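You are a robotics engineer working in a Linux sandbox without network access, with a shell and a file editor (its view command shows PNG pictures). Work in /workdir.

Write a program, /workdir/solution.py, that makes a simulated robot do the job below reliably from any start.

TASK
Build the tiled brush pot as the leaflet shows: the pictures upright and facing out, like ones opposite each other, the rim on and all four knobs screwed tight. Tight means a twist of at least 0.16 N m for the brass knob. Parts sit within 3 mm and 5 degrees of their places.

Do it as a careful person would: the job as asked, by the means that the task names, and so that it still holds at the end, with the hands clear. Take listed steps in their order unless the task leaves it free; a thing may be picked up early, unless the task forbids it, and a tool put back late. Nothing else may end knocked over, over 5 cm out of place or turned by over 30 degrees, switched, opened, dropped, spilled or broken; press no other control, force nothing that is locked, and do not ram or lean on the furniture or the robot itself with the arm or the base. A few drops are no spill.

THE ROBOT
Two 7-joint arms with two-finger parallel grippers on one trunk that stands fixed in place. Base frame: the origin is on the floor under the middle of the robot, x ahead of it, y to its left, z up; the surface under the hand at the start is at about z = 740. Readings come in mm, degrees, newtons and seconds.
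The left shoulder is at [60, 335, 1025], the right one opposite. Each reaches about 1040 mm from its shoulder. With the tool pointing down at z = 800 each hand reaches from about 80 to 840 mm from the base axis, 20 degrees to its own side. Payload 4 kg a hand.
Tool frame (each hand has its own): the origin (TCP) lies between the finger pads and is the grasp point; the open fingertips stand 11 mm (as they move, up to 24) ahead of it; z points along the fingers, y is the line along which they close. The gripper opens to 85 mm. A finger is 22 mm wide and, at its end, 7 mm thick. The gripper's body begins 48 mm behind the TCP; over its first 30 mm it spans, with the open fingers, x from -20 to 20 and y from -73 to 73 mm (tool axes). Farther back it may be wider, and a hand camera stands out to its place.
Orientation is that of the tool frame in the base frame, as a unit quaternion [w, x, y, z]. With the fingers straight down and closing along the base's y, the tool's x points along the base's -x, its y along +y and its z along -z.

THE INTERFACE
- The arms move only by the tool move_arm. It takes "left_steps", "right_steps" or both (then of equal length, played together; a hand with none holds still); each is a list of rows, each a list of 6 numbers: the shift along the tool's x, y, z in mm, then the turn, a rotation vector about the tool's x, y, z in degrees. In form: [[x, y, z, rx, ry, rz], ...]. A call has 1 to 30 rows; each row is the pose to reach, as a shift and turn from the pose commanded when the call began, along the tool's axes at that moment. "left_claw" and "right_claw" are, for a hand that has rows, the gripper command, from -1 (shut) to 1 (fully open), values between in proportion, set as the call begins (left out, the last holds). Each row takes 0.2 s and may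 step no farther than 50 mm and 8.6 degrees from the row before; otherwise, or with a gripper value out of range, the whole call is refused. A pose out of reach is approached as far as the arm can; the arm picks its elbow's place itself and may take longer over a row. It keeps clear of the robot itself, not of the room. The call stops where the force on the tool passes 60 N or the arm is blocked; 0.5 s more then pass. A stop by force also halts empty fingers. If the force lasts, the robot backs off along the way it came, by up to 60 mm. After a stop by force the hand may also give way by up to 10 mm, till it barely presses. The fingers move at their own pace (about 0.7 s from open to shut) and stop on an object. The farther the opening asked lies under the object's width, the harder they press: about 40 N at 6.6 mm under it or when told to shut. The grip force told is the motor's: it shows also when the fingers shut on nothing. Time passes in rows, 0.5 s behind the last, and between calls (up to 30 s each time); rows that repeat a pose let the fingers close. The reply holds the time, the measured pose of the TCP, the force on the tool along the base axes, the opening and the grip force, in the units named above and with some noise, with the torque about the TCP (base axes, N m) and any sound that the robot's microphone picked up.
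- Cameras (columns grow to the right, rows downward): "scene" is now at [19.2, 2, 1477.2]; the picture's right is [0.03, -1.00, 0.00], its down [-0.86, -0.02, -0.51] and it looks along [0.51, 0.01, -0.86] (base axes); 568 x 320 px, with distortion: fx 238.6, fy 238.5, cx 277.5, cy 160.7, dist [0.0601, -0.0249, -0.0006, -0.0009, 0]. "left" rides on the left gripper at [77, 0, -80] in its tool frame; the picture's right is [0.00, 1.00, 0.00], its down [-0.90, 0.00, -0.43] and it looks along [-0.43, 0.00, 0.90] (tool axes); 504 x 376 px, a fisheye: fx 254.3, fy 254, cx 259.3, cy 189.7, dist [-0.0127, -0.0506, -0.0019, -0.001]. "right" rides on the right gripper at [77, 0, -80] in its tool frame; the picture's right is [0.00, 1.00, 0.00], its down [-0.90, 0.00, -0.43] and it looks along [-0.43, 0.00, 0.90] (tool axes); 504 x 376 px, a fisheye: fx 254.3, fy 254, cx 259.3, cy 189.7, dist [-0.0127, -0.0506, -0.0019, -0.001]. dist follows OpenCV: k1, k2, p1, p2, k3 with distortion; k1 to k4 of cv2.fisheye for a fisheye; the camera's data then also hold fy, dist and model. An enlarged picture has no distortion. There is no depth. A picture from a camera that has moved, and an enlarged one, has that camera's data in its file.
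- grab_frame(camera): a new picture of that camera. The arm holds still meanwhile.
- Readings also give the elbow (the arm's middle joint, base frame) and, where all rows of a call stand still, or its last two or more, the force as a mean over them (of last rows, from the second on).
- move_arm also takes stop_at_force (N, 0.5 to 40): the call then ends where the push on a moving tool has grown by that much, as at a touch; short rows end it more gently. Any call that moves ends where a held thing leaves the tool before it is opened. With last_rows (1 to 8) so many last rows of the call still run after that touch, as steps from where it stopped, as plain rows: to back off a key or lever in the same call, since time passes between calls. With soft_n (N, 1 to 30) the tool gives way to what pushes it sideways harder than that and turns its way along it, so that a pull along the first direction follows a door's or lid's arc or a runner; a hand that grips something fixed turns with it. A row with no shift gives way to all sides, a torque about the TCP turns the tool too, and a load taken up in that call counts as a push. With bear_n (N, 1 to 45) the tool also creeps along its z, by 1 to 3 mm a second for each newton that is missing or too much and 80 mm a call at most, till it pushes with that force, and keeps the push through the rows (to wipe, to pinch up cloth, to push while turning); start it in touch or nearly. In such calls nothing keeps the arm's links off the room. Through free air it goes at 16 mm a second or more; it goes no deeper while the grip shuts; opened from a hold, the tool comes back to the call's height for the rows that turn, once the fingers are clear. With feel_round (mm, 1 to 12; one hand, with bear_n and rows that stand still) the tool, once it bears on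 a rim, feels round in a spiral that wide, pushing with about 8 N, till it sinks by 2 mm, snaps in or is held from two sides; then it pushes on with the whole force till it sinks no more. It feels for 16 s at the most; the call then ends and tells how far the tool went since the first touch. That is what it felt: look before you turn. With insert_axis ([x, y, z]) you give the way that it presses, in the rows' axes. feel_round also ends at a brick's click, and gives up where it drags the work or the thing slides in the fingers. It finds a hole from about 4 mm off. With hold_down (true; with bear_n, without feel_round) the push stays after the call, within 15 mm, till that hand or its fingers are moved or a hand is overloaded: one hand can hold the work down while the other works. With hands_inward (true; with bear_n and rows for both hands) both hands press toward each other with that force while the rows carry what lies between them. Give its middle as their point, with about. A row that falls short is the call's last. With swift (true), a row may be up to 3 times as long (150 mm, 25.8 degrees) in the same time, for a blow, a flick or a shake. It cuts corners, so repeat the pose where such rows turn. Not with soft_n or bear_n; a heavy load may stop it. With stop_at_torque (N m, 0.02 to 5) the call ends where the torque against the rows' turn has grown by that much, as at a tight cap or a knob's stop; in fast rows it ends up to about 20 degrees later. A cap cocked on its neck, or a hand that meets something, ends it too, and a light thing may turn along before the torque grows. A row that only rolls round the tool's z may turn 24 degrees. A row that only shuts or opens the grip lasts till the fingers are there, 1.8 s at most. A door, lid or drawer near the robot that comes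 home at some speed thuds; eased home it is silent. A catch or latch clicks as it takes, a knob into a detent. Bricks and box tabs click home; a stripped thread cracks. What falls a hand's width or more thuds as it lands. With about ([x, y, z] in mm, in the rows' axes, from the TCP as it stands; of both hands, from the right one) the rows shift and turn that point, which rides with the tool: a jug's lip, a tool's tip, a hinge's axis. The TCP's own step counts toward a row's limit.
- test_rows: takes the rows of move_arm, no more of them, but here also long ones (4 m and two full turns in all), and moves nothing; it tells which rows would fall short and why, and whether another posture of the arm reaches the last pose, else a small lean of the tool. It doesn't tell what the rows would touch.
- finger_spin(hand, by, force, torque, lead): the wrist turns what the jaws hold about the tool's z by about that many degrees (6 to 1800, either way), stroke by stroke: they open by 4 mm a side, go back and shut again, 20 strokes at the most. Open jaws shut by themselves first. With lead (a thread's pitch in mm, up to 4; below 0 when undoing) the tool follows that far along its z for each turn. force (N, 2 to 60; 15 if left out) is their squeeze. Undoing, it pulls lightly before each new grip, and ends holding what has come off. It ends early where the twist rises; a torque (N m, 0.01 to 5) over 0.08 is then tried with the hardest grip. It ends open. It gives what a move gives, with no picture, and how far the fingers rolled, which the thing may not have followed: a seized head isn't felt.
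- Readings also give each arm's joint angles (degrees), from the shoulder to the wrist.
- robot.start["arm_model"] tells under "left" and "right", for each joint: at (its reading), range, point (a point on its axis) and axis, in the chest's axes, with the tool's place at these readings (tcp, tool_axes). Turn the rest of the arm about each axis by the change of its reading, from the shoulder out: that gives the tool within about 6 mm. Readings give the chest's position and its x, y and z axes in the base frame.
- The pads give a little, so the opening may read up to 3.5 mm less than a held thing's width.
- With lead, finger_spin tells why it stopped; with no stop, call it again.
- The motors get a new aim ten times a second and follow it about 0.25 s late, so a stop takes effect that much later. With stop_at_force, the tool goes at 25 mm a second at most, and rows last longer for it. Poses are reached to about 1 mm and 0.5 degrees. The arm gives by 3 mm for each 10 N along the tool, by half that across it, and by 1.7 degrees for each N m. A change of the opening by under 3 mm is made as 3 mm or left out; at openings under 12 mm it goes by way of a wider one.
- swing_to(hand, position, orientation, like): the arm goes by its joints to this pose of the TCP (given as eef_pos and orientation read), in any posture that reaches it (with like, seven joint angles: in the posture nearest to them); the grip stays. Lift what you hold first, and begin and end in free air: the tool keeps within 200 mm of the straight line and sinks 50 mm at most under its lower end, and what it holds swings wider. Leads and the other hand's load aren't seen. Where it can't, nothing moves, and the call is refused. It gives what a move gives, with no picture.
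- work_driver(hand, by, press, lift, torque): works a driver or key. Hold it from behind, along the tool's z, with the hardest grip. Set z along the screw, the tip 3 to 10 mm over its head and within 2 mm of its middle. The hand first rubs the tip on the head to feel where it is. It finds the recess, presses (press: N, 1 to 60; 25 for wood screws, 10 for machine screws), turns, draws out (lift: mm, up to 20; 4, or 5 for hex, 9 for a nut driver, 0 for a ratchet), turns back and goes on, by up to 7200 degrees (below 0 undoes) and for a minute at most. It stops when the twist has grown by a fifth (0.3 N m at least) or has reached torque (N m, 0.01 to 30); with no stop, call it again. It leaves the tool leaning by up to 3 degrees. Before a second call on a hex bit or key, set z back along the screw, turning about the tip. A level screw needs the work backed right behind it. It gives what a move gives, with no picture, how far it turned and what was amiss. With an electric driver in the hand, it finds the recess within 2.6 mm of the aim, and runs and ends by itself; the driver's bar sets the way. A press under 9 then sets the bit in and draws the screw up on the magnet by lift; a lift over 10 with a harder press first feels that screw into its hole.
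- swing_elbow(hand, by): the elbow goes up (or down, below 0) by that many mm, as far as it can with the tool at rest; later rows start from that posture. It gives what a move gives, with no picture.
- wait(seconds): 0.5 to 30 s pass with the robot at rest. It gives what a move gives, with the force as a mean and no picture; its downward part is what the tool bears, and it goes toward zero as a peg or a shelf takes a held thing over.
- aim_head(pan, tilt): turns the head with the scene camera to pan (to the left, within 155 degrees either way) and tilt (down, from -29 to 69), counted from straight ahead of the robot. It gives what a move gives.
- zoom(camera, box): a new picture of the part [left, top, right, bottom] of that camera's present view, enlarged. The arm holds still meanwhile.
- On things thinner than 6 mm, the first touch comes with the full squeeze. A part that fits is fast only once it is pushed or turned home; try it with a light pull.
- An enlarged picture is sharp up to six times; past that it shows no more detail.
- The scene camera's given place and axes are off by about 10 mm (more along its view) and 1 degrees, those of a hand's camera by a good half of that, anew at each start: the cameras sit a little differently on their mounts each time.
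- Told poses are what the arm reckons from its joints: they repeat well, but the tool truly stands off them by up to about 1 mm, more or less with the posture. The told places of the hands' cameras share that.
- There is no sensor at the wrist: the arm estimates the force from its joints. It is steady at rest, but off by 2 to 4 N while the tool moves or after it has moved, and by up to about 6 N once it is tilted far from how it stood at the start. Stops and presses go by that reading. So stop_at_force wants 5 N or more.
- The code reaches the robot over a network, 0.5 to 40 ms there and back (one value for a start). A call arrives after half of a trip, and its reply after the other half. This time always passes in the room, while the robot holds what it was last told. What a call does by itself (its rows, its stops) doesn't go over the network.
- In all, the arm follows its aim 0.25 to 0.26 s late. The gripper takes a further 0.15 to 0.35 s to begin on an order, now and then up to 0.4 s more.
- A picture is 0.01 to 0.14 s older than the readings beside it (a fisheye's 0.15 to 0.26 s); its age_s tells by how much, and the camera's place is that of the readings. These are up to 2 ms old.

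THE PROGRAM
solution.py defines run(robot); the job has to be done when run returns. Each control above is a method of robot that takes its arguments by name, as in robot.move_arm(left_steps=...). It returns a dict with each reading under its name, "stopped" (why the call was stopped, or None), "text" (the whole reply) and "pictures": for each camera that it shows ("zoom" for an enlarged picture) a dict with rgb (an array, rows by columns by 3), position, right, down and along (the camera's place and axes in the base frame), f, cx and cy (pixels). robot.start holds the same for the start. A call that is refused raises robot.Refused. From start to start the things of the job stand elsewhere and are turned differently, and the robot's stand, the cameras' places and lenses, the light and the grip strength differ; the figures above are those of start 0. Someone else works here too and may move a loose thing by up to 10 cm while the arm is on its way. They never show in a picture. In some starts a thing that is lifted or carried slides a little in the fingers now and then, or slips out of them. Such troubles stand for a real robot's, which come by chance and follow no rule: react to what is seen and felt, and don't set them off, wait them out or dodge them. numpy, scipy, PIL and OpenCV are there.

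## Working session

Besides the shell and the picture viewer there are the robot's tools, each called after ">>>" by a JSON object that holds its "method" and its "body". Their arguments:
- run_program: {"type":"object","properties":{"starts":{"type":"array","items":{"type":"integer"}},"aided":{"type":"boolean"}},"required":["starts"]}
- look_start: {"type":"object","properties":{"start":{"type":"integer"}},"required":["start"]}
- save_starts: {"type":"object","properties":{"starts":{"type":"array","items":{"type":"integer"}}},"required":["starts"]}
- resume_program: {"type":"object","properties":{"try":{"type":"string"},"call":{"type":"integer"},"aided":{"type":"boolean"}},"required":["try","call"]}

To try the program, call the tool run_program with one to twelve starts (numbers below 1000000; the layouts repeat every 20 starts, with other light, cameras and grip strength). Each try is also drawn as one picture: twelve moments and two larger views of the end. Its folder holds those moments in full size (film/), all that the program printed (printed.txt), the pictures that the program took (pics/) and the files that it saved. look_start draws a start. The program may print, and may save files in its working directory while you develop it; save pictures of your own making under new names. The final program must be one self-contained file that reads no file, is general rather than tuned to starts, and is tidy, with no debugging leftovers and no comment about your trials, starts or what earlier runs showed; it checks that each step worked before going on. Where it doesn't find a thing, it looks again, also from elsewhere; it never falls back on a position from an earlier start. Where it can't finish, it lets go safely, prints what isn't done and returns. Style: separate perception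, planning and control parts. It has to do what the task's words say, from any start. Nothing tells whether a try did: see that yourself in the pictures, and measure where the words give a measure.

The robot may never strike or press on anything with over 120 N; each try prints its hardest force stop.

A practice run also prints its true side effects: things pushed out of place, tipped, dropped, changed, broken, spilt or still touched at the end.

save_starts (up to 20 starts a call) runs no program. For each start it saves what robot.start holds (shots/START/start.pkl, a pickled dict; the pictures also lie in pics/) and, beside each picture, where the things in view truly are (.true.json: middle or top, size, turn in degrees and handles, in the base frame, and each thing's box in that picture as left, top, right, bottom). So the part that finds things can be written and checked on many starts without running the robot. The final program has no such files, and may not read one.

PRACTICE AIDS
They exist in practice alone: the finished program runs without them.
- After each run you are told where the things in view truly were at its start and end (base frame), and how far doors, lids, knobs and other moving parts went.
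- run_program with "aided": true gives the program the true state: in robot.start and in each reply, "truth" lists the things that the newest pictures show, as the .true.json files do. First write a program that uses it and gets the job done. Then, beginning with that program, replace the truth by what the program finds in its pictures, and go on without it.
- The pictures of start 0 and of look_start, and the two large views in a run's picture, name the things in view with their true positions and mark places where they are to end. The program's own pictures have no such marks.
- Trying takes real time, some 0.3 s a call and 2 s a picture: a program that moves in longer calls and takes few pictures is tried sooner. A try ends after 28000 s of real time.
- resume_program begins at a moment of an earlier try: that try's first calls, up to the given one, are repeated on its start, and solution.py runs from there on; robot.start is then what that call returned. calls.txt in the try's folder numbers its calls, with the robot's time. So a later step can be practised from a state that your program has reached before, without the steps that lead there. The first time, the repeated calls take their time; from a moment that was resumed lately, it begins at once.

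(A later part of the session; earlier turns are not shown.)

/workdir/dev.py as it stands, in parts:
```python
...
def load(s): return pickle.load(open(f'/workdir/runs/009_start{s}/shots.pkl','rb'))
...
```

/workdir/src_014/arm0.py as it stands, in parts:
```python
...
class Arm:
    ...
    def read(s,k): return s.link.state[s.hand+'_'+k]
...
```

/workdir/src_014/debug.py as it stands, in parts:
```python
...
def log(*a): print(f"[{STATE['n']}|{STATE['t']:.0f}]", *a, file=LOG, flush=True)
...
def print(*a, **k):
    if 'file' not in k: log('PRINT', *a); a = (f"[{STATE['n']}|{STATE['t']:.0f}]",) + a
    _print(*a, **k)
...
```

```bash
cd /workdir && cat > t19.py <<'EOF'
import re,sys,glob
def wrap(a): return (a+180)%360-180
for run in sys.argv[1:]:
    L=open(f'runs/{run}/log.txt').read().split('\n')
    cur=None; out=[]
    for l in L:
        if '> screw' in l: cur=[]; out.append(cur)
        if ('< screw' in l or 'PRINT' in l): cur=None
        m=re.search(r'knob \[[^]]*\] z(\d+) y(-?\d+) t[\d.]+ base\[(-?[\d.]+)',l)
        if cur is not None and m:
            mz=re.search(r'Mz (\S+)',l).group(1)
            cur.append((int(m[1]),wrap(int(m[2])-float(m[3])),'finger' in l,'stop_at_torque' in l,'STOP' in l))
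    for c in out:
        if not c: continue
        tot=0
        for a,b in zip(c,c[1:]):
            d=(a[1]-b[1])%360
            tot+= d-360 if d>330 else d
        pre=0
        for a,b in zip(c,c[1:]):
            if b[2]: break
            d=(a[1]-b[1])%360; pre+= d-360 if d>330 else d
        print(run,'z',c[0][0],c[-1][0],'total',tot,'before spin',pre,'torque stops',sum(x[3] and x[4] for x in c))
EOF
python t19.py 014_start3 016_start25 016_start3{2,4,5,6,7}; awk '/> screw/{n++} n==2' runs/016_start37/log.txt | sed -e 's/j \[[^]]*\]//' | cut -c1-200 | head -40
```

```text
014_start3 z 875 869 total 2174.0 before spin 1614.0 torque stops 0
014_start3 z 875 869 total 2171.0 before spin 1612.0 torque stops 1
014_start3 z 875 869 total 2895.0 before spin 2194.0 torque stops 0
014_start3 z 875 869 total 2537.0 before spin 1948.0 torque stops 0
016_start25 z 875 869 total 2170.0 before spin 1628.0 torque stops 0
016_start25 z 875 869 total 2180.0 before spin 1622.0 torque stops 0
016_start25 z 875 869 total 2185.0 before spin 1623.0 torque stops 0
016_start25 z 875 869 total 2175.0 before spin 1610.0 torque stops 0
016_start32 z 875 869 total 2181.0 before spin 1626.0 torque stops 0
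016_start32 z 869 869 total 1.0 before spin 0.0 torque stops 0
016_start34 z 875 869 total 2178.0 before spin 1627.0 torque stops 0
016_start34 z 875 869 total 2178.0 before spin 1624.0 torque stops 0
016_start34 z 875 869 total 2179.0 before spin 1628.0 torque stops 0
016_start35 z 875 869 total 2174.0 before spin 1624.0 torque stops 0
016_start35 z 875 869 total 2179.0 before spin 1613.0 torque stops 0
016_start35 z 875 869 total 2180.0 before spin 1614.0 torque stops 0
016_start36 z 875 869 total 2171.0 before spin 1622.0 torque stops 1
016_start36 z 875 869 total 2179.0 before spin 1620.0 torque stops 1
016_start36 z 869 869 total 5.0 before spin 0.0 torque stops 0
016_start36 z 875 869 total 2172.0 before spin 1614.0 torque stops 0
016_start36 z 875 871 total 1552.0 before spin 831.0 torque stops 1
016_start37 z 875 869 total 2171.0 before spin 1620.0 torque stops 1
016_start37 z 875 871 total 1377.0 before spin 657.0 torque stops 3
016_start37 z 871 869 total 804.0 before spin 804.0 torque stops 2
016_start37 z 875 869 total 2182.0 before spin 1620.0 torque stops 1
016_start37 z 875 869 total 2177.0 before spin 1609.0 torque stops 1
[384|725] > screw 
[385|726]       move_a r 3 {} [632.5 -76.8 956.6] F [1.1 0.3 0.7] w 37.5  Mz -0.06  
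[386|729]       move_a r 12 {} [633.5 -75.8 955.2] F [1.2 1.5 1.1] w 37.5  Mz -0.04  
[387|729]   fit#147 follow_pot basex12 v75x1 s0.29 n859 d[ 0.3 -0.4  0.1] r[-0.  -0.  -0.1] vs truth [0.3 0.4 0.8] yaw 90.0
[387|729]   fit#148 follow_pot basex12 v75x1 s0.29 n859 d[ 0.3 -0.4  0.1] r[-0.  -0.  -0.1] vs truth [0.3 0.4 0.8] yaw 90.0
[387|729]   fit#149 follow_pot basex1 v75x1 s0.48 n88 d[ 0.   0.4 -0.3] r[-0.  0.  0.] vs truth [0.3 0.9 0.5] yaw 90.0
[388|729]   fit#150 locate knobx1 v76x1 s0.50 n117 d[0.1 0.1 1.1] r[ 0.1  0.6 -2.1] vs truth [0.6 1.  0.6] yaw -44.1
[388|729]   fit#151 locate knobx1 v76x1 s0.51 n117 d[-0.  -0.   0.1] r[ 0.1  0.3 -0.3] vs truth [0.5 1.  0.7] yaw -44.4
[388|729]   fit#152 locate knobx1 v76x1 s0.46 n125 d[-0.1 -0.   0.2] r[-0.4  0.8  5.5] vs truth [0.5 1.  0.8] yaw -48.6
[388|729]   fit#153 locate knobx1 v76x1 s0.39 n120 d[-0.1  0.1  0.3] r[-0.1  0.8 -2.7] vs truth [0.5 1.1 0.9] yaw -36.7
[389|730]       move_a r 3 {} [633.1 -76.5 916.8] F [0.6 0.3 1.4] w 37.5  Mz -0.16  | knob [ -0.1  -0.5 -32.8] z875 y97 t0 base[-65.0]
[390|731]       move_a r 3 {} [633.  -75.7 899.7] F [ 0.9 -0.1  1. ] w 37.5  Mz 0.06  | knob [  0.   -1.3 -15.7] z875 y97 t0 base[-65.0]
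[391|732]       move_a r 1 {} [633.4 -76.1 900.6] F [ 0.6 -1.2 -0.1] w 37.5  Mz -0.14  | knob [ -0.4  -0.9 -16.6] z875 y97 t0 base[-65.0]
[391|732]    homed [-0.   0.  -0.3] ang [0.3 0.3 0.2]
[392|733]       move_a r 1 {'right_claw': -1.0} [633.6 -76.6 901.3] F [ 0.8 -1.2  1.1] w 21.3  Mz -0.13  | knob [  0.4   0.6 -17.3] z875 y97 t0 base[-65.0]
[393|736]       move_a r 24 {'stop_at_torque': 0.3} [633.6 -76.2 900.8] F [ 0.2 -0.3  1.6] w 20.8  Mz -0.01 STOP | knob [  0.4   0.2 -16.8] z875 y4 t0 base[-65.0]
[393|736]    ! move_arm ['stopped in row 10 (right hand): the torque grew by the amount asked; the commanded pose is now the measured one']
[394|741]       move_a r 16 {'stop_at_torque': 0.3} [633.5 -76.9 900.4] F [-0.4 -2.8 -0.4] w 20.8  Mz 0.19  | knob [  0.5   0.9 -16.4] z874 y-167 t0 base[-65.0]
[395|742]       move_a r 1 {'right_claw': -0.24705882352941178} [633.3 -75.6 900.6] F [-1.   0.3 -1.8] w 31.6  Mz 0.05  | knob [  0.7  -0.4 -16.6] z874 y-166 t0 base[-65.0]
[396|747]       move_a r 24 {} [634.  -76.9 899.9] F [0.9 0.4 0.5] w 31.6  Mz -0.05  | knob [  0.    0.9 -15.9] z874 y-166 t0 base[-65.0]
[397|748]       move_a r 1 {'right_claw': -1.0} [633.3 -76.5 900.1] F [ 0.9  1.4 -0.5] w 20.8  Mz 0.03  | knob [  0.7   0.5 -16.1] z874 y-166 t0 base[-65.0]
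[398|754]       move_a r 24 {'stop_at_torque': 0.3} [633.5 -76.7 899.5] F [-0.2  0.3  1.5] w 20.8  Mz 0.0  | knob [  0.5   0.7 -16.5] z873 y-76 t0 base[-65.0]
[399|755]       move_a r 1 {'right_claw': -0.24705882352941178} [633.5 -76.7 899.6] F [-0.1  0.5  1.5] w 31.6  Mz -0.02  | knob [  0.5   0.7 -16.6] z873 y-76 t0 base[-65.0]
[400|760]       move_a r 24 {} [633.7 -75.8 898.6] F [0.6 0.4 1.4] w 31.6  Mz -0.08  | knob [  0.3  -0.2 -15.6] z873 y-76 t0 base[-65.0]
[401|761]       move_a r 1 {'right_claw': -1.0} [633.7 -76.3 898.7] F [ 0.4 -0.9  1.5] w 20.8  Mz -0.1  | knob [  0.3   0.3 -15.7] z873 y-76 t0 base[-65.0]
[402|765]       move_a r 24 {'stop_at_torque': 0.3} [634.  -75.9 898.4] F [ 0.1 -0.1  0.9] w 20.8  Mz -0.22 STOP | knob [  0.   -0.1 -15.4] z873 y171 t0 base[-65.0]
[402|765]    ! move_arm ['stopped in row 12 (right hand): the torque grew by the amount asked; the commanded pose is now the measured one']
[403|766]       move_a r 15 {'stop_at_torque': 0.3} [634.  -76.  898.3] F [0.1 0.3 1.7] w 20.8  Mz 0.06 STOP | knob [  0.    0.  -15.3] z873 y160 t0 base[-65.0]
[403|766]    ! move_arm ['stopped in row 3 (right hand): the torque grew by the amount asked; the commanded pose is now the measured one']
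[404|774]       finger r 0 {'by': 120, 'torque': 0.24, 'lead': 1.0} [634.1 -76.  897.9] F [ 0.7 -0.7  0.3] w 31.6  Mz -0.05  | knob [ -0.1   0.  -15.9] z873 y40 t0 base[-65.0]
[404|774]    ! finger_spin ['fingers rolled: 120.0', 'strokes: 2']
[405|789]       finger r 0 {'by': 120, 'torque': 0.24, 'lead': 1.0} [633.5 -76.5 897.9] F [ 0.6 -0.1  1.2] w 31.6  Mz 0.18  | knob [  0.5   0.5 -15.9] z872 y-79 t0 base[-65.0]
[405|789]    ! finger_spin ['fingers rolled: 120.0', 'strokes: 2']
[406|810]       finger r 0 {'by': 120, 'torque': 0.24, 'lead': 1.0} [633.9 -76.1 898.2] F [-0.1  0.2  1. ] w 32.4  Mz -0.12  | knob [  0.1   0.1 -16.2] z872 y161 t0 base[-65.0]
[406|810]    ! finger_spin ['fingers rolled: 120.0', 'strokes: 2']
[407|831]       finger r 0 {'by': 120, 'torque': 0.24, 'lead': 1.0} [633.9 -76.  898.1] F [-0.9 -0.8  0.9] w 31.6  Mz 0.02  | knob [  0.1   0.  -17.1] z872 y40 t0 base[-65.0]
[407|831]    ! finger_spin ['fingers rolled: 120.0', 'strokes: 2']
[408|852]       finger r 0 {'by': 120, 'torque': 0.24, 'lead': 1.0} [633.9 -75.9 897.8] F [-0.3 -0.4 -0.6] w 32.7  Mz 0.01  | knob [  0.1  -0.1 -16.8] z871 y-79 t0 base[-65.0]
[408|852]    ! finger_spin ['fingers rolled: 120.0', 'strokes: 2']
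[409|873]       finger r 0 {'by': 120, 'torque': 0.24, 'lead': 1.0} [634.  -75.8 897.8] F [ 0.7 -1.   0.2] w 32.4  Mz 0.18  | knob [  0.   -0.2 -16.8] z871 y160 t0 base[-65.0]
```

```bash
cd /workdir && cat src/exp1.py; ls runs/013_start2 runs/012_start0; sed -e 's/j \[[^]]*\]//' runs/013_start2/log.txt | grep -v "fit#" | cut -c1-210 | tail -90
```

```text
def _run(robot):
    b = Builder(robot).bench
    b.take_stock()
    for hand in ('right', 'left'):
        arm = b.arms[hand]
        knobs = sorted([p for p in b.loose if p.kind == 'knob'], key=lambda k: np.linalg.norm(k.pose[:2, 3] - (480, -250)))
        knob = knobs[0]
        c = knob.pose[:3, 3]
        b.go(arm, tool_pose(c + UP * 200, bearing(c - shoulder(hand)) + SIDES[hand] * 170))
        for w in (85, 60, 38, 20, 5):
            arm.set_opening(w); arm.send([arm.pose] * 3)
            pts = transform(arm.pose, [(x, s * (w / 2 + 8), z) for x in (-11, 11) for s in (-1, 1) for z in (fingertip_reach(w), fingertip_reach(w) - 38)])
            v = arm.snap(arm.lens.box_around(arm.pose, pts, 8), arm.occluders()); log('TAG fingers', hand, w, v.id)
        arm.set_opening(60)
        for wound in (30, 120, 210, 300):
            t = tool_pose(c + UP * 45, bearing(c - shoulder(hand)) + SIDES[hand] * wound)
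            if np.isfinite(strain(hand, t)):
                b.go(arm, raised(t, 120)); arm.glide(t, still=2); v = arm.look_at([knob], 10); log('TAG knob', hand, wound, v.id); arm.glide(raised(t, 120))
        if hand == 'right':
            arm.set_opening(85)
            for lean in (-30, -50):
                t = tool_pose(c + UP * 40, bearing(c - shoulder(hand)) + SIDES[hand] * 180 + 180 * 0, -lean)
                for wound in range(20, 340, 20):
                    t = tool_pose(c + UP * 45, bearing(c - shoulder(hand)) + SIDES[hand] * wound, lean) @ pose((0, 0, -15))
                    if strain(hand, t) < 2 and room(t, arm.body, Solids(b.things())) > 15 and transform(t, arm.body)[:, 2].min() > 750:
                        b.go(arm, raised(t, 150)); arm.glide(t, still=2); v = arm.look_at([knob], 10); log('TAG side', hand, lean, wound, v.id); arm.glide(raised(t, 150)); break
runs/012_start0:
calls.txt
dbg.pkl
film
film.png
log.txt
pics
printed.txt
solution.py

runs/013_start2:
calls.txt
dbg.pkl
film
film.png
log.txt
pics
printed.txt
solution.py
[10|22]       move_a l 7 {} [ 439.7   59.6 1084.7] F [-0.5  0.2  0.4] w 85.2  
[12|25]       move_a l 13 {} [ 330.3  520.5 1085. ] F [-0.1 -0.8 -0.5] w 85.2  
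[13|28]       move_a r 9 {} [ 449.5 -379.7 1085.1] F [ 0.5 -0.6 -1.1] w 85.2  
[15|30]       move_a r 8 {} [ 619.7 -330.  1085. ] F [ 0.  -2.  -0.6] w 85.2  
[17|32]       move_a r 10 {} [ 599.8  -59.7 1085.3] F [-0.7 -1.9 -0.3] w 85.2  
[19|34]       move_a r 7 {} [ 440.2  -60.4 1085.3] F [ 1.2  0.2 -1.5] w 85.2  
[20|34] > calibrate 
[21|39]       move_a r 8 {} [419.   70.2 945.2] F [-0.4  0.1  0.7] w 85.2  
[23|42]       move_a r 14 {} [390.2  80.6 945.5] F [ 2.3 -1.9 -2.5] w 85.2  
[25|46]       move_a r 15 {} [421.5  79.8 944.6] F [ 1.7  1.6 -0.1] w 85.2  
[27|50]       move_a r 15 {} [402.1  64.9 944.8] F [ 1.2 -1.3 -1.4] w 85.2  
[29|52]       move_a r 12 {} [403.3  37.7 945.5] F [ 1.5 -0.4 -2.1] w 85.2  
[30|52] < calibrate 
[30|52] > calibrate 
[31|56]       move_a r 15 {} [ 365.8 -254.  1018.2] F [-0.6 -0.7 -0.4] w 85.2  
[32|60]       move_a r 14 {} [ 329.7 -519.6 1084.8] F [-0.2  0.  -0.2] w 85.2  
[33|63]       move_a l 15 {} [424.1  53.2 945. ] F [-0.3  0.4  2.2] w 85.2  
[35|66]       move_a l 14 {} [396.6  36.1 945.6] F [-1.3 -1.1  0.4] w 85.2  
[37|70]       move_a l 15 {} [426.1  43.8 944.9] F [ 4.9  0.8 -0.3] w 85.2  
[39|74]       move_a l 15 {} [404.6  54.7 944.8] F [ 0.5 -0.1  0.4] w 85.2  
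[41|77]       move_a l 12 {} [401.   81.7 945.8] F [0.3 0.7 1.7] w 85.2  
[42|77] < calibrate 
[42|77] > inspect 
[43|83]       move_a l 24 {} [ 274.1 -224.9  971. ] F [ 0.  -1.2 -2.4] w 85.2  
[47|83] < inspect 
[47|83] > inspect 
[48|88]       move_a l 19 {} [ 329.1  520.3 1087.8] F [ 1.  -1.   0.8] w 85.2  
[49|92]       move_a r 20 {} [333.4 168.  988.2] F [ 2.3 -1.6  0.9] w 85.2  
[53|92] < inspect 
[53|92] < take_stock 
[54|98]       move_a r 18 {} [ 565.6 -337.2  938.8] F [ 0.9 -0.3 -0.9] w 85.2  
[55|100]       move_a r 3 {} [ 565.7 -337.1  939. ] F [ 0.9 -0.1 -0.8] w 85.2  
[56|100] TAG fingers right 85 26
[57|101]       move_a r 1 {'right_claw': 0.41176470588235303} [ 565.6 -337.1  939. ] F [ 0.8 -0.4 -0.7] w 60.4  
[58|102]       move_a r 3 {} [ 565.6 -337.1  939. ] F [ 0.9 -0.3 -0.9] w 60.4  
[59|102] TAG fingers right 60 27
[60|103]       move_a r 1 {'right_claw': -0.10588235294117643} [ 565.6 -337.1  939. ] F [ 0.9 -0.3 -0.8] w 38.4  
[61|104]       move_a r 3 {} [ 565.6 -337.1  939. ] F [ 0.7 -0.3 -0.8] w 38.4  
[62|104] TAG fingers right 38 28
[63|105]       move_a r 1 {'right_claw': -0.5294117647058824} [ 565.6 -337.1  939. ] F [ 1.1 -0.2 -0.8] w 20.0  
[64|106]       move_a r 3 {} [ 565.6 -337.1  939. ] F [ 1.  -0.2 -0.9] w 20.0  
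[65|106] TAG fingers right 20 29
[66|107]       move_a r 1 {'right_claw': -0.8823529411764706} [ 565.7 -337.1  939. ] F [ 0.9 -0.2 -0.8] w 4.4  
[67|108]       move_a r 3 {} [ 565.6 -337.1  939. ] F [ 1.  -0.1 -0.7] w 4.4  
[68|108] TAG fingers right 5 30
[69|110]       move_a r 1 {'right_claw': 0.41176470588235303} [ 565.6 -337.1  939. ] F [ 1.  -0.2 -1. ] w 59.6  
[70|115]       move_a r 22 {} [ 561.7 -337.6  904.7] F [ 0.8  0.6 -1.2] w 59.6  
[71|117]       move_a r 9 {} [ 563.3 -337.7  784.8] F [ 0.6 -0.7  0.7] w 59.6  
[72|117] TAG knob right 30 31
[73|119]       move_a r 8 {} [ 562.2 -337.9  905.9] F [ 1.2 -1.8 -2.8] w 60.0  
[74|123]       move_a r 16 {} [ 563.5 -338.   904.6] F [ 0.4 -1.6 -2.6] w 59.6  
[75|125]       move_a r 9 {} [ 562.4 -338.3  785.1] F [ 0.7 -0.5 -0.3] w 59.6  
[76|125] TAG knob right 120 32
[77|127]       move_a r 7 {} [ 562.4 -336.9  905. ] F [ 0.8 -2.8 -2.2] w 60.0  
[78|131]       move_a r 16 {} [ 563.  -338.6  904.7] F [-0.4 -1.8 -1.3] w 59.6  
[79|133]       move_a r 9 {} [ 561.9 -338.   784.7] F [ 0.3 -0.3 -0.8] w 59.6  
[80|133] TAG knob right 210 33
[81|135]       move_a r 8 {} [ 563.  -337.5  905.8] F [-0.1 -1.8 -3.3] w 60.0  
[82|139]       move_a r 16 {} [ 563.  -338.5  905. ] F [ 0.7 -1.2 -0.9] w 59.6  
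[83|141]       move_a r 9 {} [ 562.8 -337.3  784.4] F [ 1.6 -1.2 -2.2] w 59.6  
[84|141] TAG knob right 300 34
[85|143]       move_a r 8 {} [ 563.6 -338.6  905.9] F [ 1.8 -0.8 -0.9] w 59.6  
[86|145]       move_a r 1 {'right_claw': 1.0} [ 563.6 -338.6  904.7] F [ 2.2 -1.1 -0.4] w 85.2  
[87|149]       move_a r 18 {} [ 569.  -340.5  948.3] F [ 0.  -0.4  0. ] w 85.2  
[88|152]       move_a r 11 {} [ 570.4 -339.5  798. ] F [ 0.9 -1.3 -0.5] w 85.2  
[89|152] TAG side right -30 200 35
[90|154]       move_a r 9 {} [ 570.3 -340.6  947.8] F [ 1.6 -0.1 -2.5] w 85.2  
[91|156]       move_a r 10 {} [ 568.4 -348.2  944.9] F [ 1.5 -2.6  0.4] w 85.2  
[92|159]       move_a r 11 {} [ 568.4 -347.3  794.3] F [ 0.1 -0.7  0.8] w 85.2  
[93|159] TAG side right -50 240 36
[94|162]       move_a r 9 {} [ 568.4 -348.5  945.5] F [-0.4  0.4 -0.8] w 85.2  
[95|163]       move_a r 25 {} [ 536.6 -371.8  964.2] F [ 2.  -2.1 -1. ] w 85.2  
[95|163]    ! move_arm ['right hand out of reach, approached as far as the arm can: row 4 (row 4: joint 6 at its end (1 is at the shoulder); short by 4.0 mm and 2.0 degrees)']
[95|163] Traceback (most recent call last):
  File "solution.py", line 1602, in run
    try: _run(robot)
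         ~~~~^^^^^^^
  File "solution.py", line 1615, in _run
    b.go(arm, tool_pose(c + UP * 200, bearing(c - shoulder(hand)) + SIDES[hand] * 170))
    ~~~~^^^^^^^^^^^^^^^^^^^^^^^^^^^^^^^^^^^^^^^^^^^^^^^^^^^^^^^^^^^^^^^^^^^^^^^^^^^^^^^
  File "solution.py", line 1263, in go
    self.park(other)
    ~~~~~~~~~^^^^^^^
  File "solution.py", line 1273, in park
    arm.travel(goal, Solids(self.things()), still=0)
    ~~~~~~~~~~^^^^^^^^^^^^^^^^^^^^^^^^^^^^^^^^^^^^^^
  File "solution.py", line 1162, in travel
    raise Mishap(f'the {self.hand} arm did not arrive: {stopped or "out of reach"}')
<run_path>.Mishap: the right arm did not arrive: out of reach
```

```bash
cd /workdir && grep -n "finger_spin" runs/016_start36/calls.txt | head -3; grep -B4 -m1 "finger_spin" runs/016_start36/calls.txt | cut -c1-200; grep -B3 -m1 "finger r" runs/016_start36/log.txt | cut -c1-220
cat > solution.py <<'EOF'
import numpy as np
def run(robot):
    def show(tag, r):
        p=np.array(r['right_eef_pos']); T=r.get('truth') or []
        k=[t for t in T if 'knob' in t['name'] and np.linalg.norm(np.array(t['centre'])[:2]-p[:2])<12]
        b=[t['yaw'] for t in T if t['name']=='pot base']
        ex=[l for l in r['text'].split('\n') if not l.startswith(('t:', 'left_', 'right_', 'chest', 'head ', 'left joints', 'right joints', 'truth'))]
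        print(tag, f"t{r['t']:.0f} z{p[2]:.1f} F{r['right_force'][2]:.1f} M{r['right_moment'][2]:.3f} j7 {r['right_joint angles'][6]:.1f} g{r['right_grip_force']:.0f} k{k[0]['yaw'] if k else None} b{b}", [e[:110] for e in ex] or '')
        return b[0] if b else None
    show('start', robot.wait(seconds=1))
    show('spin', robot.finger_spin(hand='right', by=480, torque=0.24, lead=1.0))
    j=robot.wait(seconds=0.5)['right_joint angles'][6]
    show('shut', robot.move_arm(right_steps=[[0]*6], right_claw=-1))
    b0=show('wait', robot.wait(seconds=1))
    for i in range(30):
        r=robot.move_arm(right_steps=[[0,0,0,0,0,10 if i<4 else 3]]*4); b=show('roll',r)
        if b is not None and abs((b-b0+180)%360-180)>=3: break
    show('wait', robot.wait(seconds=2))
    for i in range(24):
        r=robot.move_arm(right_steps=[[0,0,0,0,0,0]]*(6 if i==0 else 0)+[[0,0,0,0,0,3]]*4, bear_n=15); show('bear',r)
        if 'crack' in r['text']: break
EOF
```

```text
366:366 633.7 s finger_spin
367:367 642.1 s finger_spin
368:368 663.5 s finger_spin
362 615.0 s move_arm
363 620.3 s move_arm
364 621.9 s move_arm
365 625.6 s move_arm
366 633.7 s finger_spin
[458|990]       move_a r 1 {} [461.7 142.3 896.1] F [0.3 0.9 0. ] w 38.1 j [ 48  49  -2  58   2  72 151] Mz 0.16  | knob [  1.3   1.7 -18.1] z869 y-83 t0 base[161.0]
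[459|991]       move_a r 1 {} [462.7 142.3 894.7] F [ 1.8  2.  -0.1] w 38.1 j [ 48  49  -2  57   2  73 151] Mz 0.22  | knob [  0.3   1.7 -16.7] z869 y-83 t0 base[161.0]
[459|991]    homed [ 0.3 -0.2 -0.8] ang [-0.   0.2 -0.1]
[460|1002]       finger r 0 {'by': 120, 'torque': 0.24, 'lead': 1.0} [462.2 143.8 895.2] F [0.7 1.4 1. ] w 31.6 j [ 48  49  -3  57   2  73 150] Mz 0.24 STOP | knob [ -0.2   0.2 -17.2] z869 y-88 t0 base[161.0]
```

```bash
cd /workdir && grep -E "^\[36[1-6]\|" runs/016_start36/log.txt | cut -c1-230; head -3 runs/016_start36/calls.txt
```

```text
[361|614]       move_a l 24 {} [549.9 142.3 897.3] F [-0.4  1.4  0.3] w 31.6 j [  51   45   55   84  -38   70 -110] Mz -0.05  | knob [  0.1   1.7 -16.3] z871 y74 t0 base[-179.0]
[362|615]       move_a l 1 {'left_claw': -1.0} [550.4 142.9 897.3] F [1.5 2.7 0.5] w 22.0 j [  51   45   55   84  -38   70 -111] Mz 0.12  | knob [ -0.4   2.1 -16.3] z871 y74 t0 base[-179.0]
[363|620]       move_a l 24 {'stop_at_torque': 0.3} [551.9 144.3 896.7] F [4.4 0.6 0. ] w 22.0 j [ 12  37 -13  82   9  60 122] Mz 0.09  | knob [ -0.9  -0.3 -16.7] z870 y163 t0 base[-180.0]
[364|622]       move_a l 1 {'left_claw': -0.24705882352941178} [552.  144.2 896.6] F [ 0.2 -0.3 -0.4] w 31.6 j [ 12  37 -13  82   9  60 122] Mz 0.1  | knob [ -1.   -0.2 -16.6] z870 y163 t0 base[-180.0]
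[365|626]       move_a l 16 {} [549.  142.9 895.7] F [ 0.8 -0.2 -0.2] w 31.6 j [ 39  39  33  84 -23  63 -32] Mz 0.14  | knob [  2.    1.1 -15.7] z870 y163 t0 base[-180.0]
[366|634]       finger l 0 {'by': 120, 'torque': 0.24, 'lead': 1.0} [551.6 145.1 896.5] F [-0.8  0.6  0.8] w 32.9 j [14 37 -9 82  6 61 64] Mz 0.05  | knob [ -0.6  -1.1 -16.5] z870 y42 t0 base[-180.0]
[366|634]    ! finger_spin ['fingers rolled: 120.0', 'strokes: 2']
1 1.3 s move_arm
2 10.1 s swing_to
3 11.3 s move_arm
```

```bash
cd /workdir && sed -i "s/right_/left_/g; s/hand='right'/hand='left'/; s/'left_', 'left_'/'left_', 'right_'/" solution.py && grep -n "startswith" solution.py
```

```text
7:        ex=[l for l in r['text'].split('\n') if not l.startswith(('t:', 'left_', 'right_', 'chest', 'head ', 'left joints', 'right joints', 'truth'))]
```

>>> {"method": "resume_program", "body": {"try": "016_start36", "call": 365, "aided": true}}

```text
start 36: the program ran to its end; ended at 730 s after 53 calls; force stops 0; side effects: pot knob2 is still touched; pot rim is still touched; picture: runs/017_start36/film.png
truly, at the start (base frame, mm): pot base middle [506.0, 100.0, 809.0], turned 180.0 degrees; grooved post middle [303.0, 259.0, 804.0], turned -97.0 degrees; tall fish tile middle [393.0, -252.0, 802.0], turned -60.0 degrees; grooved post middle [364.0, 251.0, 804.0], turned -7.0 degrees; tall flower tile middle [446.0, -221.0, 802.0], turned -60.0 degrees; grooved post middle [426.0, 243.0, 804.0], turned -97.0 degrees; tall fish tile middle [500.0, -190.0, 802.0], turned -60.0 degrees; grooved post middle [487.0, 235.0, 804.0], turned 173.0 degrees; tall flower tile middle [554.0, -159.0, 802.0], turned -60.0 degrees; square rim middle [362.0, 399.0, 746.0], turned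 13.0 degrees; brass knob middle [299.0, -139.0, 749.0], turned -63.0 degrees; brass knob middle [529.0, -67.0, 749.0], turned 21.0 degrees; brass knob middle [278.0, -62.0, 749.0], turned -53.0 degrees; brass knob middle [309.0, -261.0, 749.0], turned -144.0 degrees; tile rack middle [473.0, -205.0, 759.0], turned -60.0 degrees; peg stand middle [395.0, 247.0, 757.0], turned -97.0 degrees
truly, at the end (base frame, mm): pot base middle [504.0, 103.0, 810.0], turned 176.0 degrees; grooved post middle [463.0, 151.0, 804.0], turned -94.0 degrees; tall fish tile middle [508.0, 148.0, 807.0], turned 175.0 degrees; grooved post middle [546.0, 54.0, 805.0], turned 85.0 degrees; tall flower tile middle [549.0, 100.0, 807.0], turned 86.0 degrees; grooved post middle [456.0, 61.0, 805.0], turned -4.0 degrees; tall fish tile middle [500.0, 58.0, 807.0], turned -4.0 degrees; grooved post middle [552.0, 145.0, 804.0], turned 176.0 degrees; tall flower tile middle [459.0, 107.0, 807.0], turned -95.0 degrees; square rim middle [505.0, 102.0, 863.0], turned -5.0 degrees; brass knob middle [299.0, -139.0, 749.0], turned -63.0 degrees; brass knob middle [529.0, -67.0, 749.0], turned 21.0 degrees; brass knob middle [553.0, 144.0, 878.0], turned -49.0 degrees; brass knob middle [309.0, -261.0, 749.0], turned -144.0 degrees; peg stand middle [395.0, 247.0, 757.0], turned -97.0 degrees; leaflet middle [745.0, -34.0, 873.0], turned -89.0 degrees
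.0] 
roll t686 z894.1 F1.7 M0.160 j7 123.6 g38 k-23.0 b[-179.0] 
roll t687 z894.6 F2.5 M0.370 j7 126.0 g38 k-24.0 b[-180.0] 
roll t689 z894.3 F2.0 M0.140 j7 128.5 g38 k-24.0 b[-180.0] 
roll t690 z894.5 F1.3 M0.250 j7 131.2 g38 k-24.0 b[-180.0] 
roll t691 z894.2 F0.7 M-0.020 j7 133.7 g37 k-24.0 b[-180.0] 
roll t693 z894.6 F0.9 M0.100 j7 136.3 g38 k-24.0 b[-180.0] 
roll t694 z894.7 F1.1 M0.260 j7 138.7 g38 k-24.0 b[-180.0] 
roll t695 z894.4 F0.9 M0.350 j7 141.1 g38 k-25.0 b[180.0] 
roll t697 z894.6 F0.8 M0.180 j7 143.5 g38 k-28.0 b[178.0] 
wait t699 z894.4 F0.7 M0.100 j7 143.7 g38 k-28.0 b[179.0] 
bear t702 z893.1 F15.1 M0.390 j7 146.5 g38 k-29.0 b[179.0] 
bear t703 z893.0 F15.2 M0.390 j7 149.0 g37 k-31.0 b[179.0] 
bear t704 z892.8 F14.4 M0.080 j7 151.4 g38 k-34.0 b[179.0] 
bear t706 z892.8 F15.9 M0.180 j7 154.0 g38 k-37.0 b[179.0] 
bear t707 z892.8 F16.1 M0.190 j7 156.4 g38 k-40.0 b[179.0] 
bear t708 z892.8 F15.0 M0.310 j7 158.9 g38 k-43.0 b[179.0] 
bear t710 z892.8 F15.1 M0.150 j7 161.5 g38 k-46.0 b[179.0] 
bear t711 z892.8 F15.3 M0.350 j7 164.0 g38 k-48.0 b[178.0] 
bear t712 z892.8 F14.8 M0.520 j7 166.2 g38 k-48.0 b[178.0] 
bear t714 z892.7 F14.7 M0.380 j7 169.1 g38 k-49.0 b[176.0] 
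bear t715 z892.7 F15.6 M0.310 j7 171.7 g38 k-50.0 b[176.0] 
bear t716 z892.7 F15.1 M0.460 j7 174.5 g38 k-50.0 b[176.0] 
bear t718 z892.7 F14.9 M0.390 j7 176.1 g38 k-50.0 b[176.0] 
bear t719 z892.7 F14.5 M0.160 j7 176.2 g38 k-50.0 b[176.0] 
bear t720 z892.8 F16.5 M0.250 j7 176.3 g37 k-50.0 b[176.0] 
bear t722 z892.8 F14.5 M0.140 j7 176.3 g38 k-50.0 b[176.0] 
bear t723 z892.8 F13.5 M0.360 j7 176.4 g38 k-50.0 b[176.0] 
bear t724 z892.8 F14.6 M0.200 j7 176.5 g38 k-50.0 b[176.0] 
bear t726 z892.8 F15.2 M-0.060 j7 176.6 g38 k-50.0 b[176.0] 
bear t727 z892.8 F14.3 M0.030 j7 176.5 g38 k-50.0 b[176.0] 
bear t728 z892.8 F14.0 M0.060 j7 176.4 g37 k-50.0 b[176.0] ['left hand out of reach, approached as far as the arm can: row 1 (row 1: joint 6, 7 at its end (1 is at the sho']
bear t728 z892.6 F13.1 M0.140 j7 175.3 g38 k-49.0 b[176.0] ['left hand out of reach, approached as far as the arm can: row 1 (row 1: joint 6, 7 at its end (1 is at the sho']
bear t729 z892.6 F13.3 M0.130 j7 175.3 g38 k-49.0 b[176.0] ['left hand out of reach, approached as far as the arm can: row 1 (row 1: joint 6, 7 at its end (1 is at the sho']
bear t730 z892.6 F13.2 M0.140 j7 175.3 g38 k-49.0 b[176.0] ['left hand out of reach, approached as far as the arm can: row 1 (row 1: joint 6, 7 at its end (1 is at the sho']
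```

```bash
cd /workdir && head -32 runs/017_start36/printed.txt | cut -c1-170; grep -n "pot rim\|rim" runs/017_start36/printed.txt | head
```

```text
start t627 z896.0 F0.1 M0.030 j7 -32.5 g0 k163.0 b[-180.0] 
spin t662 z894.6 F1.3 M0.000 j7 61.4 g0 k43.0 b[-179.0] ['fingers rolled: 480.0', 'strokes: 4']
shut t664 z894.5 F1.5 M0.060 j7 61.4 g38 k43.0 b[-179.0] 
wait t665 z894.5 F1.4 M0.060 j7 61.4 g38 k43.0 b[-179.0] 
roll t667 z894.5 F1.3 M0.030 j7 70.1 g38 k32.0 b[-179.0] 
roll t668 z894.5 F1.6 M0.120 j7 78.6 g38 k23.0 b[-179.0] 
roll t669 z894.5 F0.3 M-0.070 j7 86.9 g37 k13.0 b[-179.0] 
roll t671 z894.5 F0.8 M0.110 j7 95.3 g38 k3.0 b[-179.0] 
roll t672 z894.4 F0.6 M0.150 j7 97.9 g38 k0.0 b[-179.0] 
roll t673 z894.4 F0.7 M0.170 j7 100.4 g38 k-3.0 b[-179.0] 
roll t675 z894.4 F1.1 M-0.070 j7 103.0 g38 k-6.0 b[-179.0] 
roll t676 z894.4 F0.7 M0.040 j7 105.6 g37 k-9.0 b[-179.0] 
roll t677 z894.4 F1.2 M0.250 j7 108.0 g38 k-12.0 b[-179.0] 
roll t679 z894.4 F0.8 M0.090 j7 110.7 g38 k-15.0 b[-179.0] 
roll t680 z894.4 F0.6 M0.210 j7 113.2 g38 k-18.0 b[-179.0] 
roll t681 z894.4 F1.6 M0.130 j7 115.8 g38 k-21.0 b[-179.0] 
roll t683 z894.3 F1.8 M0.460 j7 118.5 g37 k-23.0 b[-179.0] 
roll t684 z894.2 F1.1 M0.020 j7 120.9 g38 k-23.0 b[-179.0] 
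roll t686 z894.1 F1.7 M0.160 j7 123.6 g38 k-23.0 b[-179.0] 
roll t687 z894.6 F2.5 M0.370 j7 126.0 g38 k-24.0 b[-180.0] 
roll t689 z894.3 F2.0 M0.140 j7 128.5 g38 k-24.0 b[-180.0] 
roll t690 z894.5 F1.3 M0.250 j7 131.2 g38 k-24.0 b[-180.0] 
roll t691 z894.2 F0.7 M-0.020 j7 133.7 g37 k-24.0 b[-180.0] 
roll t693 z894.6 F0.9 M0.100 j7 136.3 g38 k-24.0 b[-180.0] 
roll t694 z894.7 F1.1 M0.260 j7 138.7 g38 k-24.0 b[-180.0] 
roll t695 z894.4 F0.9 M0.350 j7 141.1 g38 k-25.0 b[180.0] 
roll t697 z894.6 F0.8 M0.180 j7 143.5 g38 k-28.0 b[178.0] 
wait t699 z894.4 F0.7 M0.100 j7 143.7 g38 k-28.0 b[179.0] 
bear t702 z893.1 F15.1 M0.390 j7 146.5 g38 k-29.0 b[179.0] 
bear t703 z893.0 F15.2 M0.390 j7 149.0 g37 k-31.0 b[179.0] 
bear t704 z892.8 F14.4 M0.080 j7 151.4 g38 k-34.0 b[179.0] 
bear t706 z892.8 F15.9 M0.180 j7 154.0 g38 k-37.0 b[179.0] 
```

```bash
cd /workdir && cat > solution.py <<'EOF'
import numpy as np, pickle
from scipy.spatial.transform import Rotation
def run(robot):
    rows=[]
    def show(tag, r):
        p=np.array(r['left_eef_pos']); T=r.get('truth') or []
        k=[t for t in T if 'knob' in t['name'] and np.linalg.norm(np.array(t['centre'])[:2]-p[:2])<12]
        b=[t['yaw'] for t in T if t['name']=='pot base']
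        w,x,y,z=r['left_orientation']; R=Rotation.from_quat([x,y,z,w]).as_matrix(); yaw=np.degrees(np.arctan2(-R[1,0],-R[0,0]))
        ex=[l for l in r['text'].split('\n') if not l.startswith(('t:', 'left_', 'right_', 'chest', 'head ', 'left joints', 'right joints', 'truth'))]
        rows.append((tag,r['t'],p[2],r['left_force'][2],r['left_moment'][2],yaw,r['left_grip_width'],k[0]['yaw'] if k else np.nan,b[0] if b else np.nan,[e[:100] for e in ex]))
        if ex or tag not in ('bear','base'): print(rows[-1])
        return r
    show('spin', robot.finger_spin(hand='left', by=480, torque=0.24, lead=1.0))
    show('back', robot.move_arm(left_steps=[[0,0,-2.5,0,0,-15*i] for i in range(1,8)]))
    show('shut', robot.move_arm(left_steps=[[0]*6], left_claw=-1))
    show('press', robot.move_arm(left_steps=[[0]*6]*10, bear_n=20))
    for i in range(8): show('base', robot.move_arm(left_steps=[[0,0,0,0,0,4]], bear_n=20))
    for i in range(330):
        r=show('bear', robot.move_arm(left_steps=[[0,0,0,0,0,0.35]], bear_n=20))
        if 'crack' in r['text']: break
    pickle.dump(rows,open('rows.pkl','wb'))
EOF
```

```text
(no output)
```

>>> {"method": "resume_program", "body": {"try": "016_start36", "call": 365, "aided": true}}

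```text
start 36: the program crashed; ended at 661 s after 2 calls; force stops 0; side effects: none; picture: runs/018_start36/film.png
truly, at the start (base frame, mm): pot base middle [506.0, 100.0, 809.0], turned 180.0 degrees; grooved post middle [303.0, 259.0, 804.0], turned -97.0 degrees; tall fish tile middle [393.0, -252.0, 802.0], turned -60.0 degrees; grooved post middle [364.0, 251.0, 804.0], turned -7.0 degrees; tall flower tile middle [446.0, -221.0, 802.0], turned -60.0 degrees; grooved post middle [426.0, 243.0, 804.0], turned -97.0 degrees; tall fish tile middle [500.0, -190.0, 802.0], turned -60.0 degrees; grooved post middle [487.0, 235.0, 804.0], turned 173.0 degrees; tall flower tile middle [554.0, -159.0, 802.0], turned -60.0 degrees; square rim middle [362.0, 399.0, 746.0], turned 13.0 degrees; brass knob middle [299.0, -139.0, 749.0], turned -63.0 degrees; brass knob middle [529.0, -67.0, 749.0], turned 21.0 degrees; brass knob middle [278.0, -62.0, 749.0], turned -53.0 degrees; brass knob middle [309.0, -261.0, 749.0], turned -144.0 degrees; tile rack middle [473.0, -205.0, 759.0], turned -60.0 degrees; peg stand middle [395.0, 247.0, 757.0], turned -97.0 degrees
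truly, at the end (base frame, mm): pot base middle [507.0, 99.0, 809.0], turned -180.0 degrees; grooved post middle [462.0, 144.0, 804.0], turned -90.0 degrees; tall fish tile middle [507.0, 144.0, 807.0], turned 180.0 degrees; grooved post middle [553.0, 54.0, 804.0], turned 90.0 degrees; tall flower tile middle [552.0, 100.0, 807.0], turned 91.0 degrees; grooved post middle [462.0, 53.0, 804.0], turned 0.0 degrees; tall fish tile middle [507.0, 54.0, 807.0], turned 1.0 degrees; grooved post middle [551.0, 145.0, 804.0], turned -180.0 degrees; tall flower tile middle [462.0, 100.0, 807.0], turned -90.0 degrees; square rim middle [508.0, 98.0, 863.0], turned 0.0 degrees; brass knob middle [299.0, -139.0, 749.0], turned -63.0 degrees; brass knob middle [529.0, -67.0, 749.0], turned 21.0 degrees; brass knob middle [552.0, 144.0, 879.0], turned 42.0 degrees; brass knob middle [309.0, -261.0, 749.0], turned -144.0 degrees; peg stand middle [395.0, 247.0, 757.0], turned -97.0 degrees; leaflet middle [745.0, -34.0, 873.0], turned -89.0 degrees
('spin', 660.5, np.float64(895.6), 1.3, -0.04, np.float64(89.83844097403885), 32.9, 42.0, -180.0, ['fingers rolled: 480.0', 'strokes: 4'])
Traceback (most recent call last):
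  File "solution.py", line 15, in run
    show('back', robot.move_arm(left_steps=[[0,0,-2.5,0,0,-15*i] for i in range(1,8)]))
                 ~~~~~~~~~~~~~~^^^^^^^^^^^^^^^^^^^^^^^^^^^^^^^^^^^^^^^^^^^^^^^^^^^^^^^
Refused: row 1 steps farther than a row can; nothing moved
```

```bash
cd /workdir && cat > t20.py <<'EOF'
import pickle,sys,numpy as np
R=pickle.load(open(f'runs/{sys.argv[1]}/rows.pkl','rb'))
A=np.array([r[1:9] for r in R if r[0] in('bear','base')],float); n=int(sys.argv[2])
for i in range(0,len(A),n):
    a=A[i:i+n]; print(f"t{a[0,0]:.0f} z{a[:,1].mean():.1f} F{a[:,2].mean():.1f} M{a[:,3].mean():.3f}+-{a[:,3].std()/len(a)**.5:.3f} tool{a[:,4].mean():.1f} w{a[:,5].mean():.1f} k{a[:,6].mean():.1f} b{(a[:,7]%360).mean():.1f}")
EOF
python t20.py 018_start36 12
```

```text
Traceback (most recent call last):
  File "/workdir/t20.py", line 2, in <module>
    R=pickle.load(open(f'runs/{sys.argv[1]}/rows.pkl','rb'))
                  ~~~~^^^^^^^^^^^^^^^^^^^^^^^^^^^^^^^^^^^^^
FileNotFoundError: [Errno 2] No such file or directory: 'runs/018_start36/rows.pkl'
```

```bash
cd /workdir && python - <<'EOF'
s=open('solution.py').read()
s=s.replace("""    show('back', robot.move_arm(left_steps=[[0,0,-2.5,0,0,-15*i] for i in range(1,8)]))
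""","""    show('back', robot.move_arm(left_steps=[[0,0,-1.5,0,0,-7*i] for i in range(1,16)]))
""")
open('solution.py','w').write(s)
EOF
```

```text
(no output)
```

>>> {"method": "resume_program", "body": {"try": "016_start36", "call": 365, "aided": true}}

```text
start 36: the program ran to its end; ended at 916 s after 342 calls; force stops 0; side effects: pot knob2 is still touched; pot rim is still touched; picture: runs/019_start36/film.png
truly, at the start (base frame, mm): pot base middle [506.0, 100.0, 809.0], turned 180.0 degrees; grooved post middle [303.0, 259.0, 804.0], turned -97.0 degrees; tall fish tile middle [393.0, -252.0, 802.0], turned -60.0 degrees; grooved post middle [364.0, 251.0, 804.0], turned -7.0 degrees; tall flower tile middle [446.0, -221.0, 802.0], turned -60.0 degrees; grooved post middle [426.0, 243.0, 804.0], turned -97.0 degrees; tall fish tile middle [500.0, -190.0, 802.0], turned -60.0 degrees; grooved post middle [487.0, 235.0, 804.0], turned 173.0 degrees; tall flower tile middle [554.0, -159.0, 802.0], turned -60.0 degrees; square rim middle [362.0, 399.0, 746.0], turned 13.0 degrees; brass knob middle [299.0, -139.0, 749.0], turned -63.0 degrees; brass knob middle [529.0, -67.0, 749.0], turned 21.0 degrees; brass knob middle [278.0, -62.0, 749.0], turned -53.0 degrees; brass knob middle [309.0, -261.0, 749.0], turned -144.0 degrees; tile rack middle [473.0, -205.0, 759.0], turned -60.0 degrees; peg stand middle [395.0, 247.0, 757.0], turned -97.0 degrees
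truly, at the end (base frame, mm): pot base middle [494.0, 126.0, 810.0], turned 152.0 degrees; grooved post middle [476.0, 187.0, 804.0], turned -118.0 degrees; tall fish tile middle [515.0, 166.0, 807.0], turned 151.0 degrees; grooved post middle [513.0, 65.0, 805.0], turned 62.0 degrees; tall flower tile middle [534.0, 106.0, 807.0], turned 62.0 degrees; grooved post middle [433.0, 107.0, 805.0], turned -28.0 degrees; tall fish tile middle [473.0, 87.0, 807.0], turned -28.0 degrees; grooved post middle [555.0, 145.0, 804.0], turned 152.0 degrees; tall flower tile middle [455.0, 148.0, 807.0], turned -118.0 degrees; square rim middle [494.0, 126.0, 863.0], turned -29.0 degrees; brass knob middle [299.0, -139.0, 749.0], turned -63.0 degrees; brass knob middle [529.0, -67.0, 749.0], turned 21.0 degrees; brass knob middle [555.0, 144.0, 878.0], turned -62.0 degrees; brass knob middle [309.0, -261.0, 749.0], turned -144.0 degrees; peg stand middle [397.0, 254.0, 757.0], turned -94.0 degrees; leaflet middle [745.0, -34.0, 873.0], turned -89.0 degrees
('spin', 660.5, np.float64(895.6), 1.3, -0.04, np.float64(89.83844097403885), 32.9, 42.0, -180.0, ['fingers rolled: 480.0', 'strokes: 4'])
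('back', 664.0, np.float64(897.0), 1.0, -0.07, np.float64(-164.82670954999293), 32.9, 42.0, -180.0, [])
('shut', 665.1, np.float64(896.8), 0.5, -0.02, np.float64(-164.82591618902057), 20.8, 42.0, -180.0, [])
('press', 667.7, np.float64(896.7), 19.6, -0.07, np.float64(-164.7127026732961), 20.8, 39.0, -180.0, [])
```

```bash
cd /workdir && python t20.py 019_start36 12
```

```text
t668 z896.1 F19.8 M0.047+-0.030 tool82.3 w20.7 k15.7 b180.0
t677 z895.4 F19.9 M0.115+-0.013 tool159.6 w20.5 k2.9 b180.0
t686 z895.1 F19.9 M0.108+-0.031 tool155.4 w20.6 k-1.4 b180.0
t695 z894.5 F19.9 M0.144+-0.010 tool151.2 w20.5 k-5.5 b180.0
t704 z893.9 F19.9 M0.210+-0.017 tool147.1 w20.5 k-9.3 b180.0
t713 z893.0 F19.8 M0.182+-0.023 tool142.9 w20.5 k-12.9 b179.7
t722 z892.7 F20.2 M0.109+-0.022 tool138.8 w20.5 k-17.1 b179.0
t730 z892.7 F19.9 M0.064+-0.021 tool134.6 w20.5 k-21.4 b179.0
t739 z892.7 F20.0 M0.173+-0.022 tool130.5 w20.5 k-25.7 b179.0
t748 z892.7 F20.2 M0.267+-0.023 tool126.4 w20.5 k-29.8 b179.0
t757 z892.7 F20.0 M0.336+-0.026 tool122.3 w20.5 k-33.9 b178.9
t766 z892.7 F20.0 M0.611+-0.026 tool118.6 w20.6 k-36.2 b177.4
t775 z892.8 F19.8 M0.660+-0.032 tool114.5 w20.8 k-38.1 b175.6
t784 z893.0 F19.9 M0.514+-0.038 tool110.3 w20.8 k-41.1 b172.4
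t792 z893.0 F20.1 M0.598+-0.038 tool106.1 w21.1 k-43.8 b169.8
t801 z893.0 F20.2 M0.688+-0.033 tool101.9 w21.1 k-46.0 b167.8
t810 z893.0 F19.8 M0.609+-0.032 tool97.6 w21.6 k-47.8 b165.7
t819 z892.9 F20.0 M0.530+-0.028 tool93.3 w21.7 k-49.4 b164.2
t828 z892.8 F19.8 M0.353+-0.023 tool89.0 w21.8 k-50.0 b163.8
t836 z892.6 F20.0 M0.399+-0.020 tool84.5 w22.0 k-50.9 b162.4
t845 z892.7 F20.0 M0.302+-0.021 tool80.3 w21.9 k-51.9 b162.0
t854 z892.8 F20.0 M0.273+-0.022 tool76.0 w21.7 k-52.0 b161.8
t863 z892.8 F20.0 M0.310+-0.020 tool71.6 w21.4 k-52.0 b161.0
t872 z892.7 F20.2 M0.277+-0.008 tool67.5 w21.0 k-52.0 b161.0
t880 z892.7 F20.1 M0.326+-0.031 tool63.2 w20.7 k-52.2 b161.0
t889 z892.7 F20.1 M0.274+-0.024 tool59.2 w20.5 k-53.3 b160.3
t898 z892.7 F19.8 M0.340+-0.014 tool55.2 w20.8 k-55.6 b158.1
t907 z892.8 F20.2 M0.313+-0.040 tool50.9 w20.8 k-58.9 b154.7
t916 z892.9 F20.4 M0.235+-0.004 tool48.2 w20.8 k-61.5 b152.0
```

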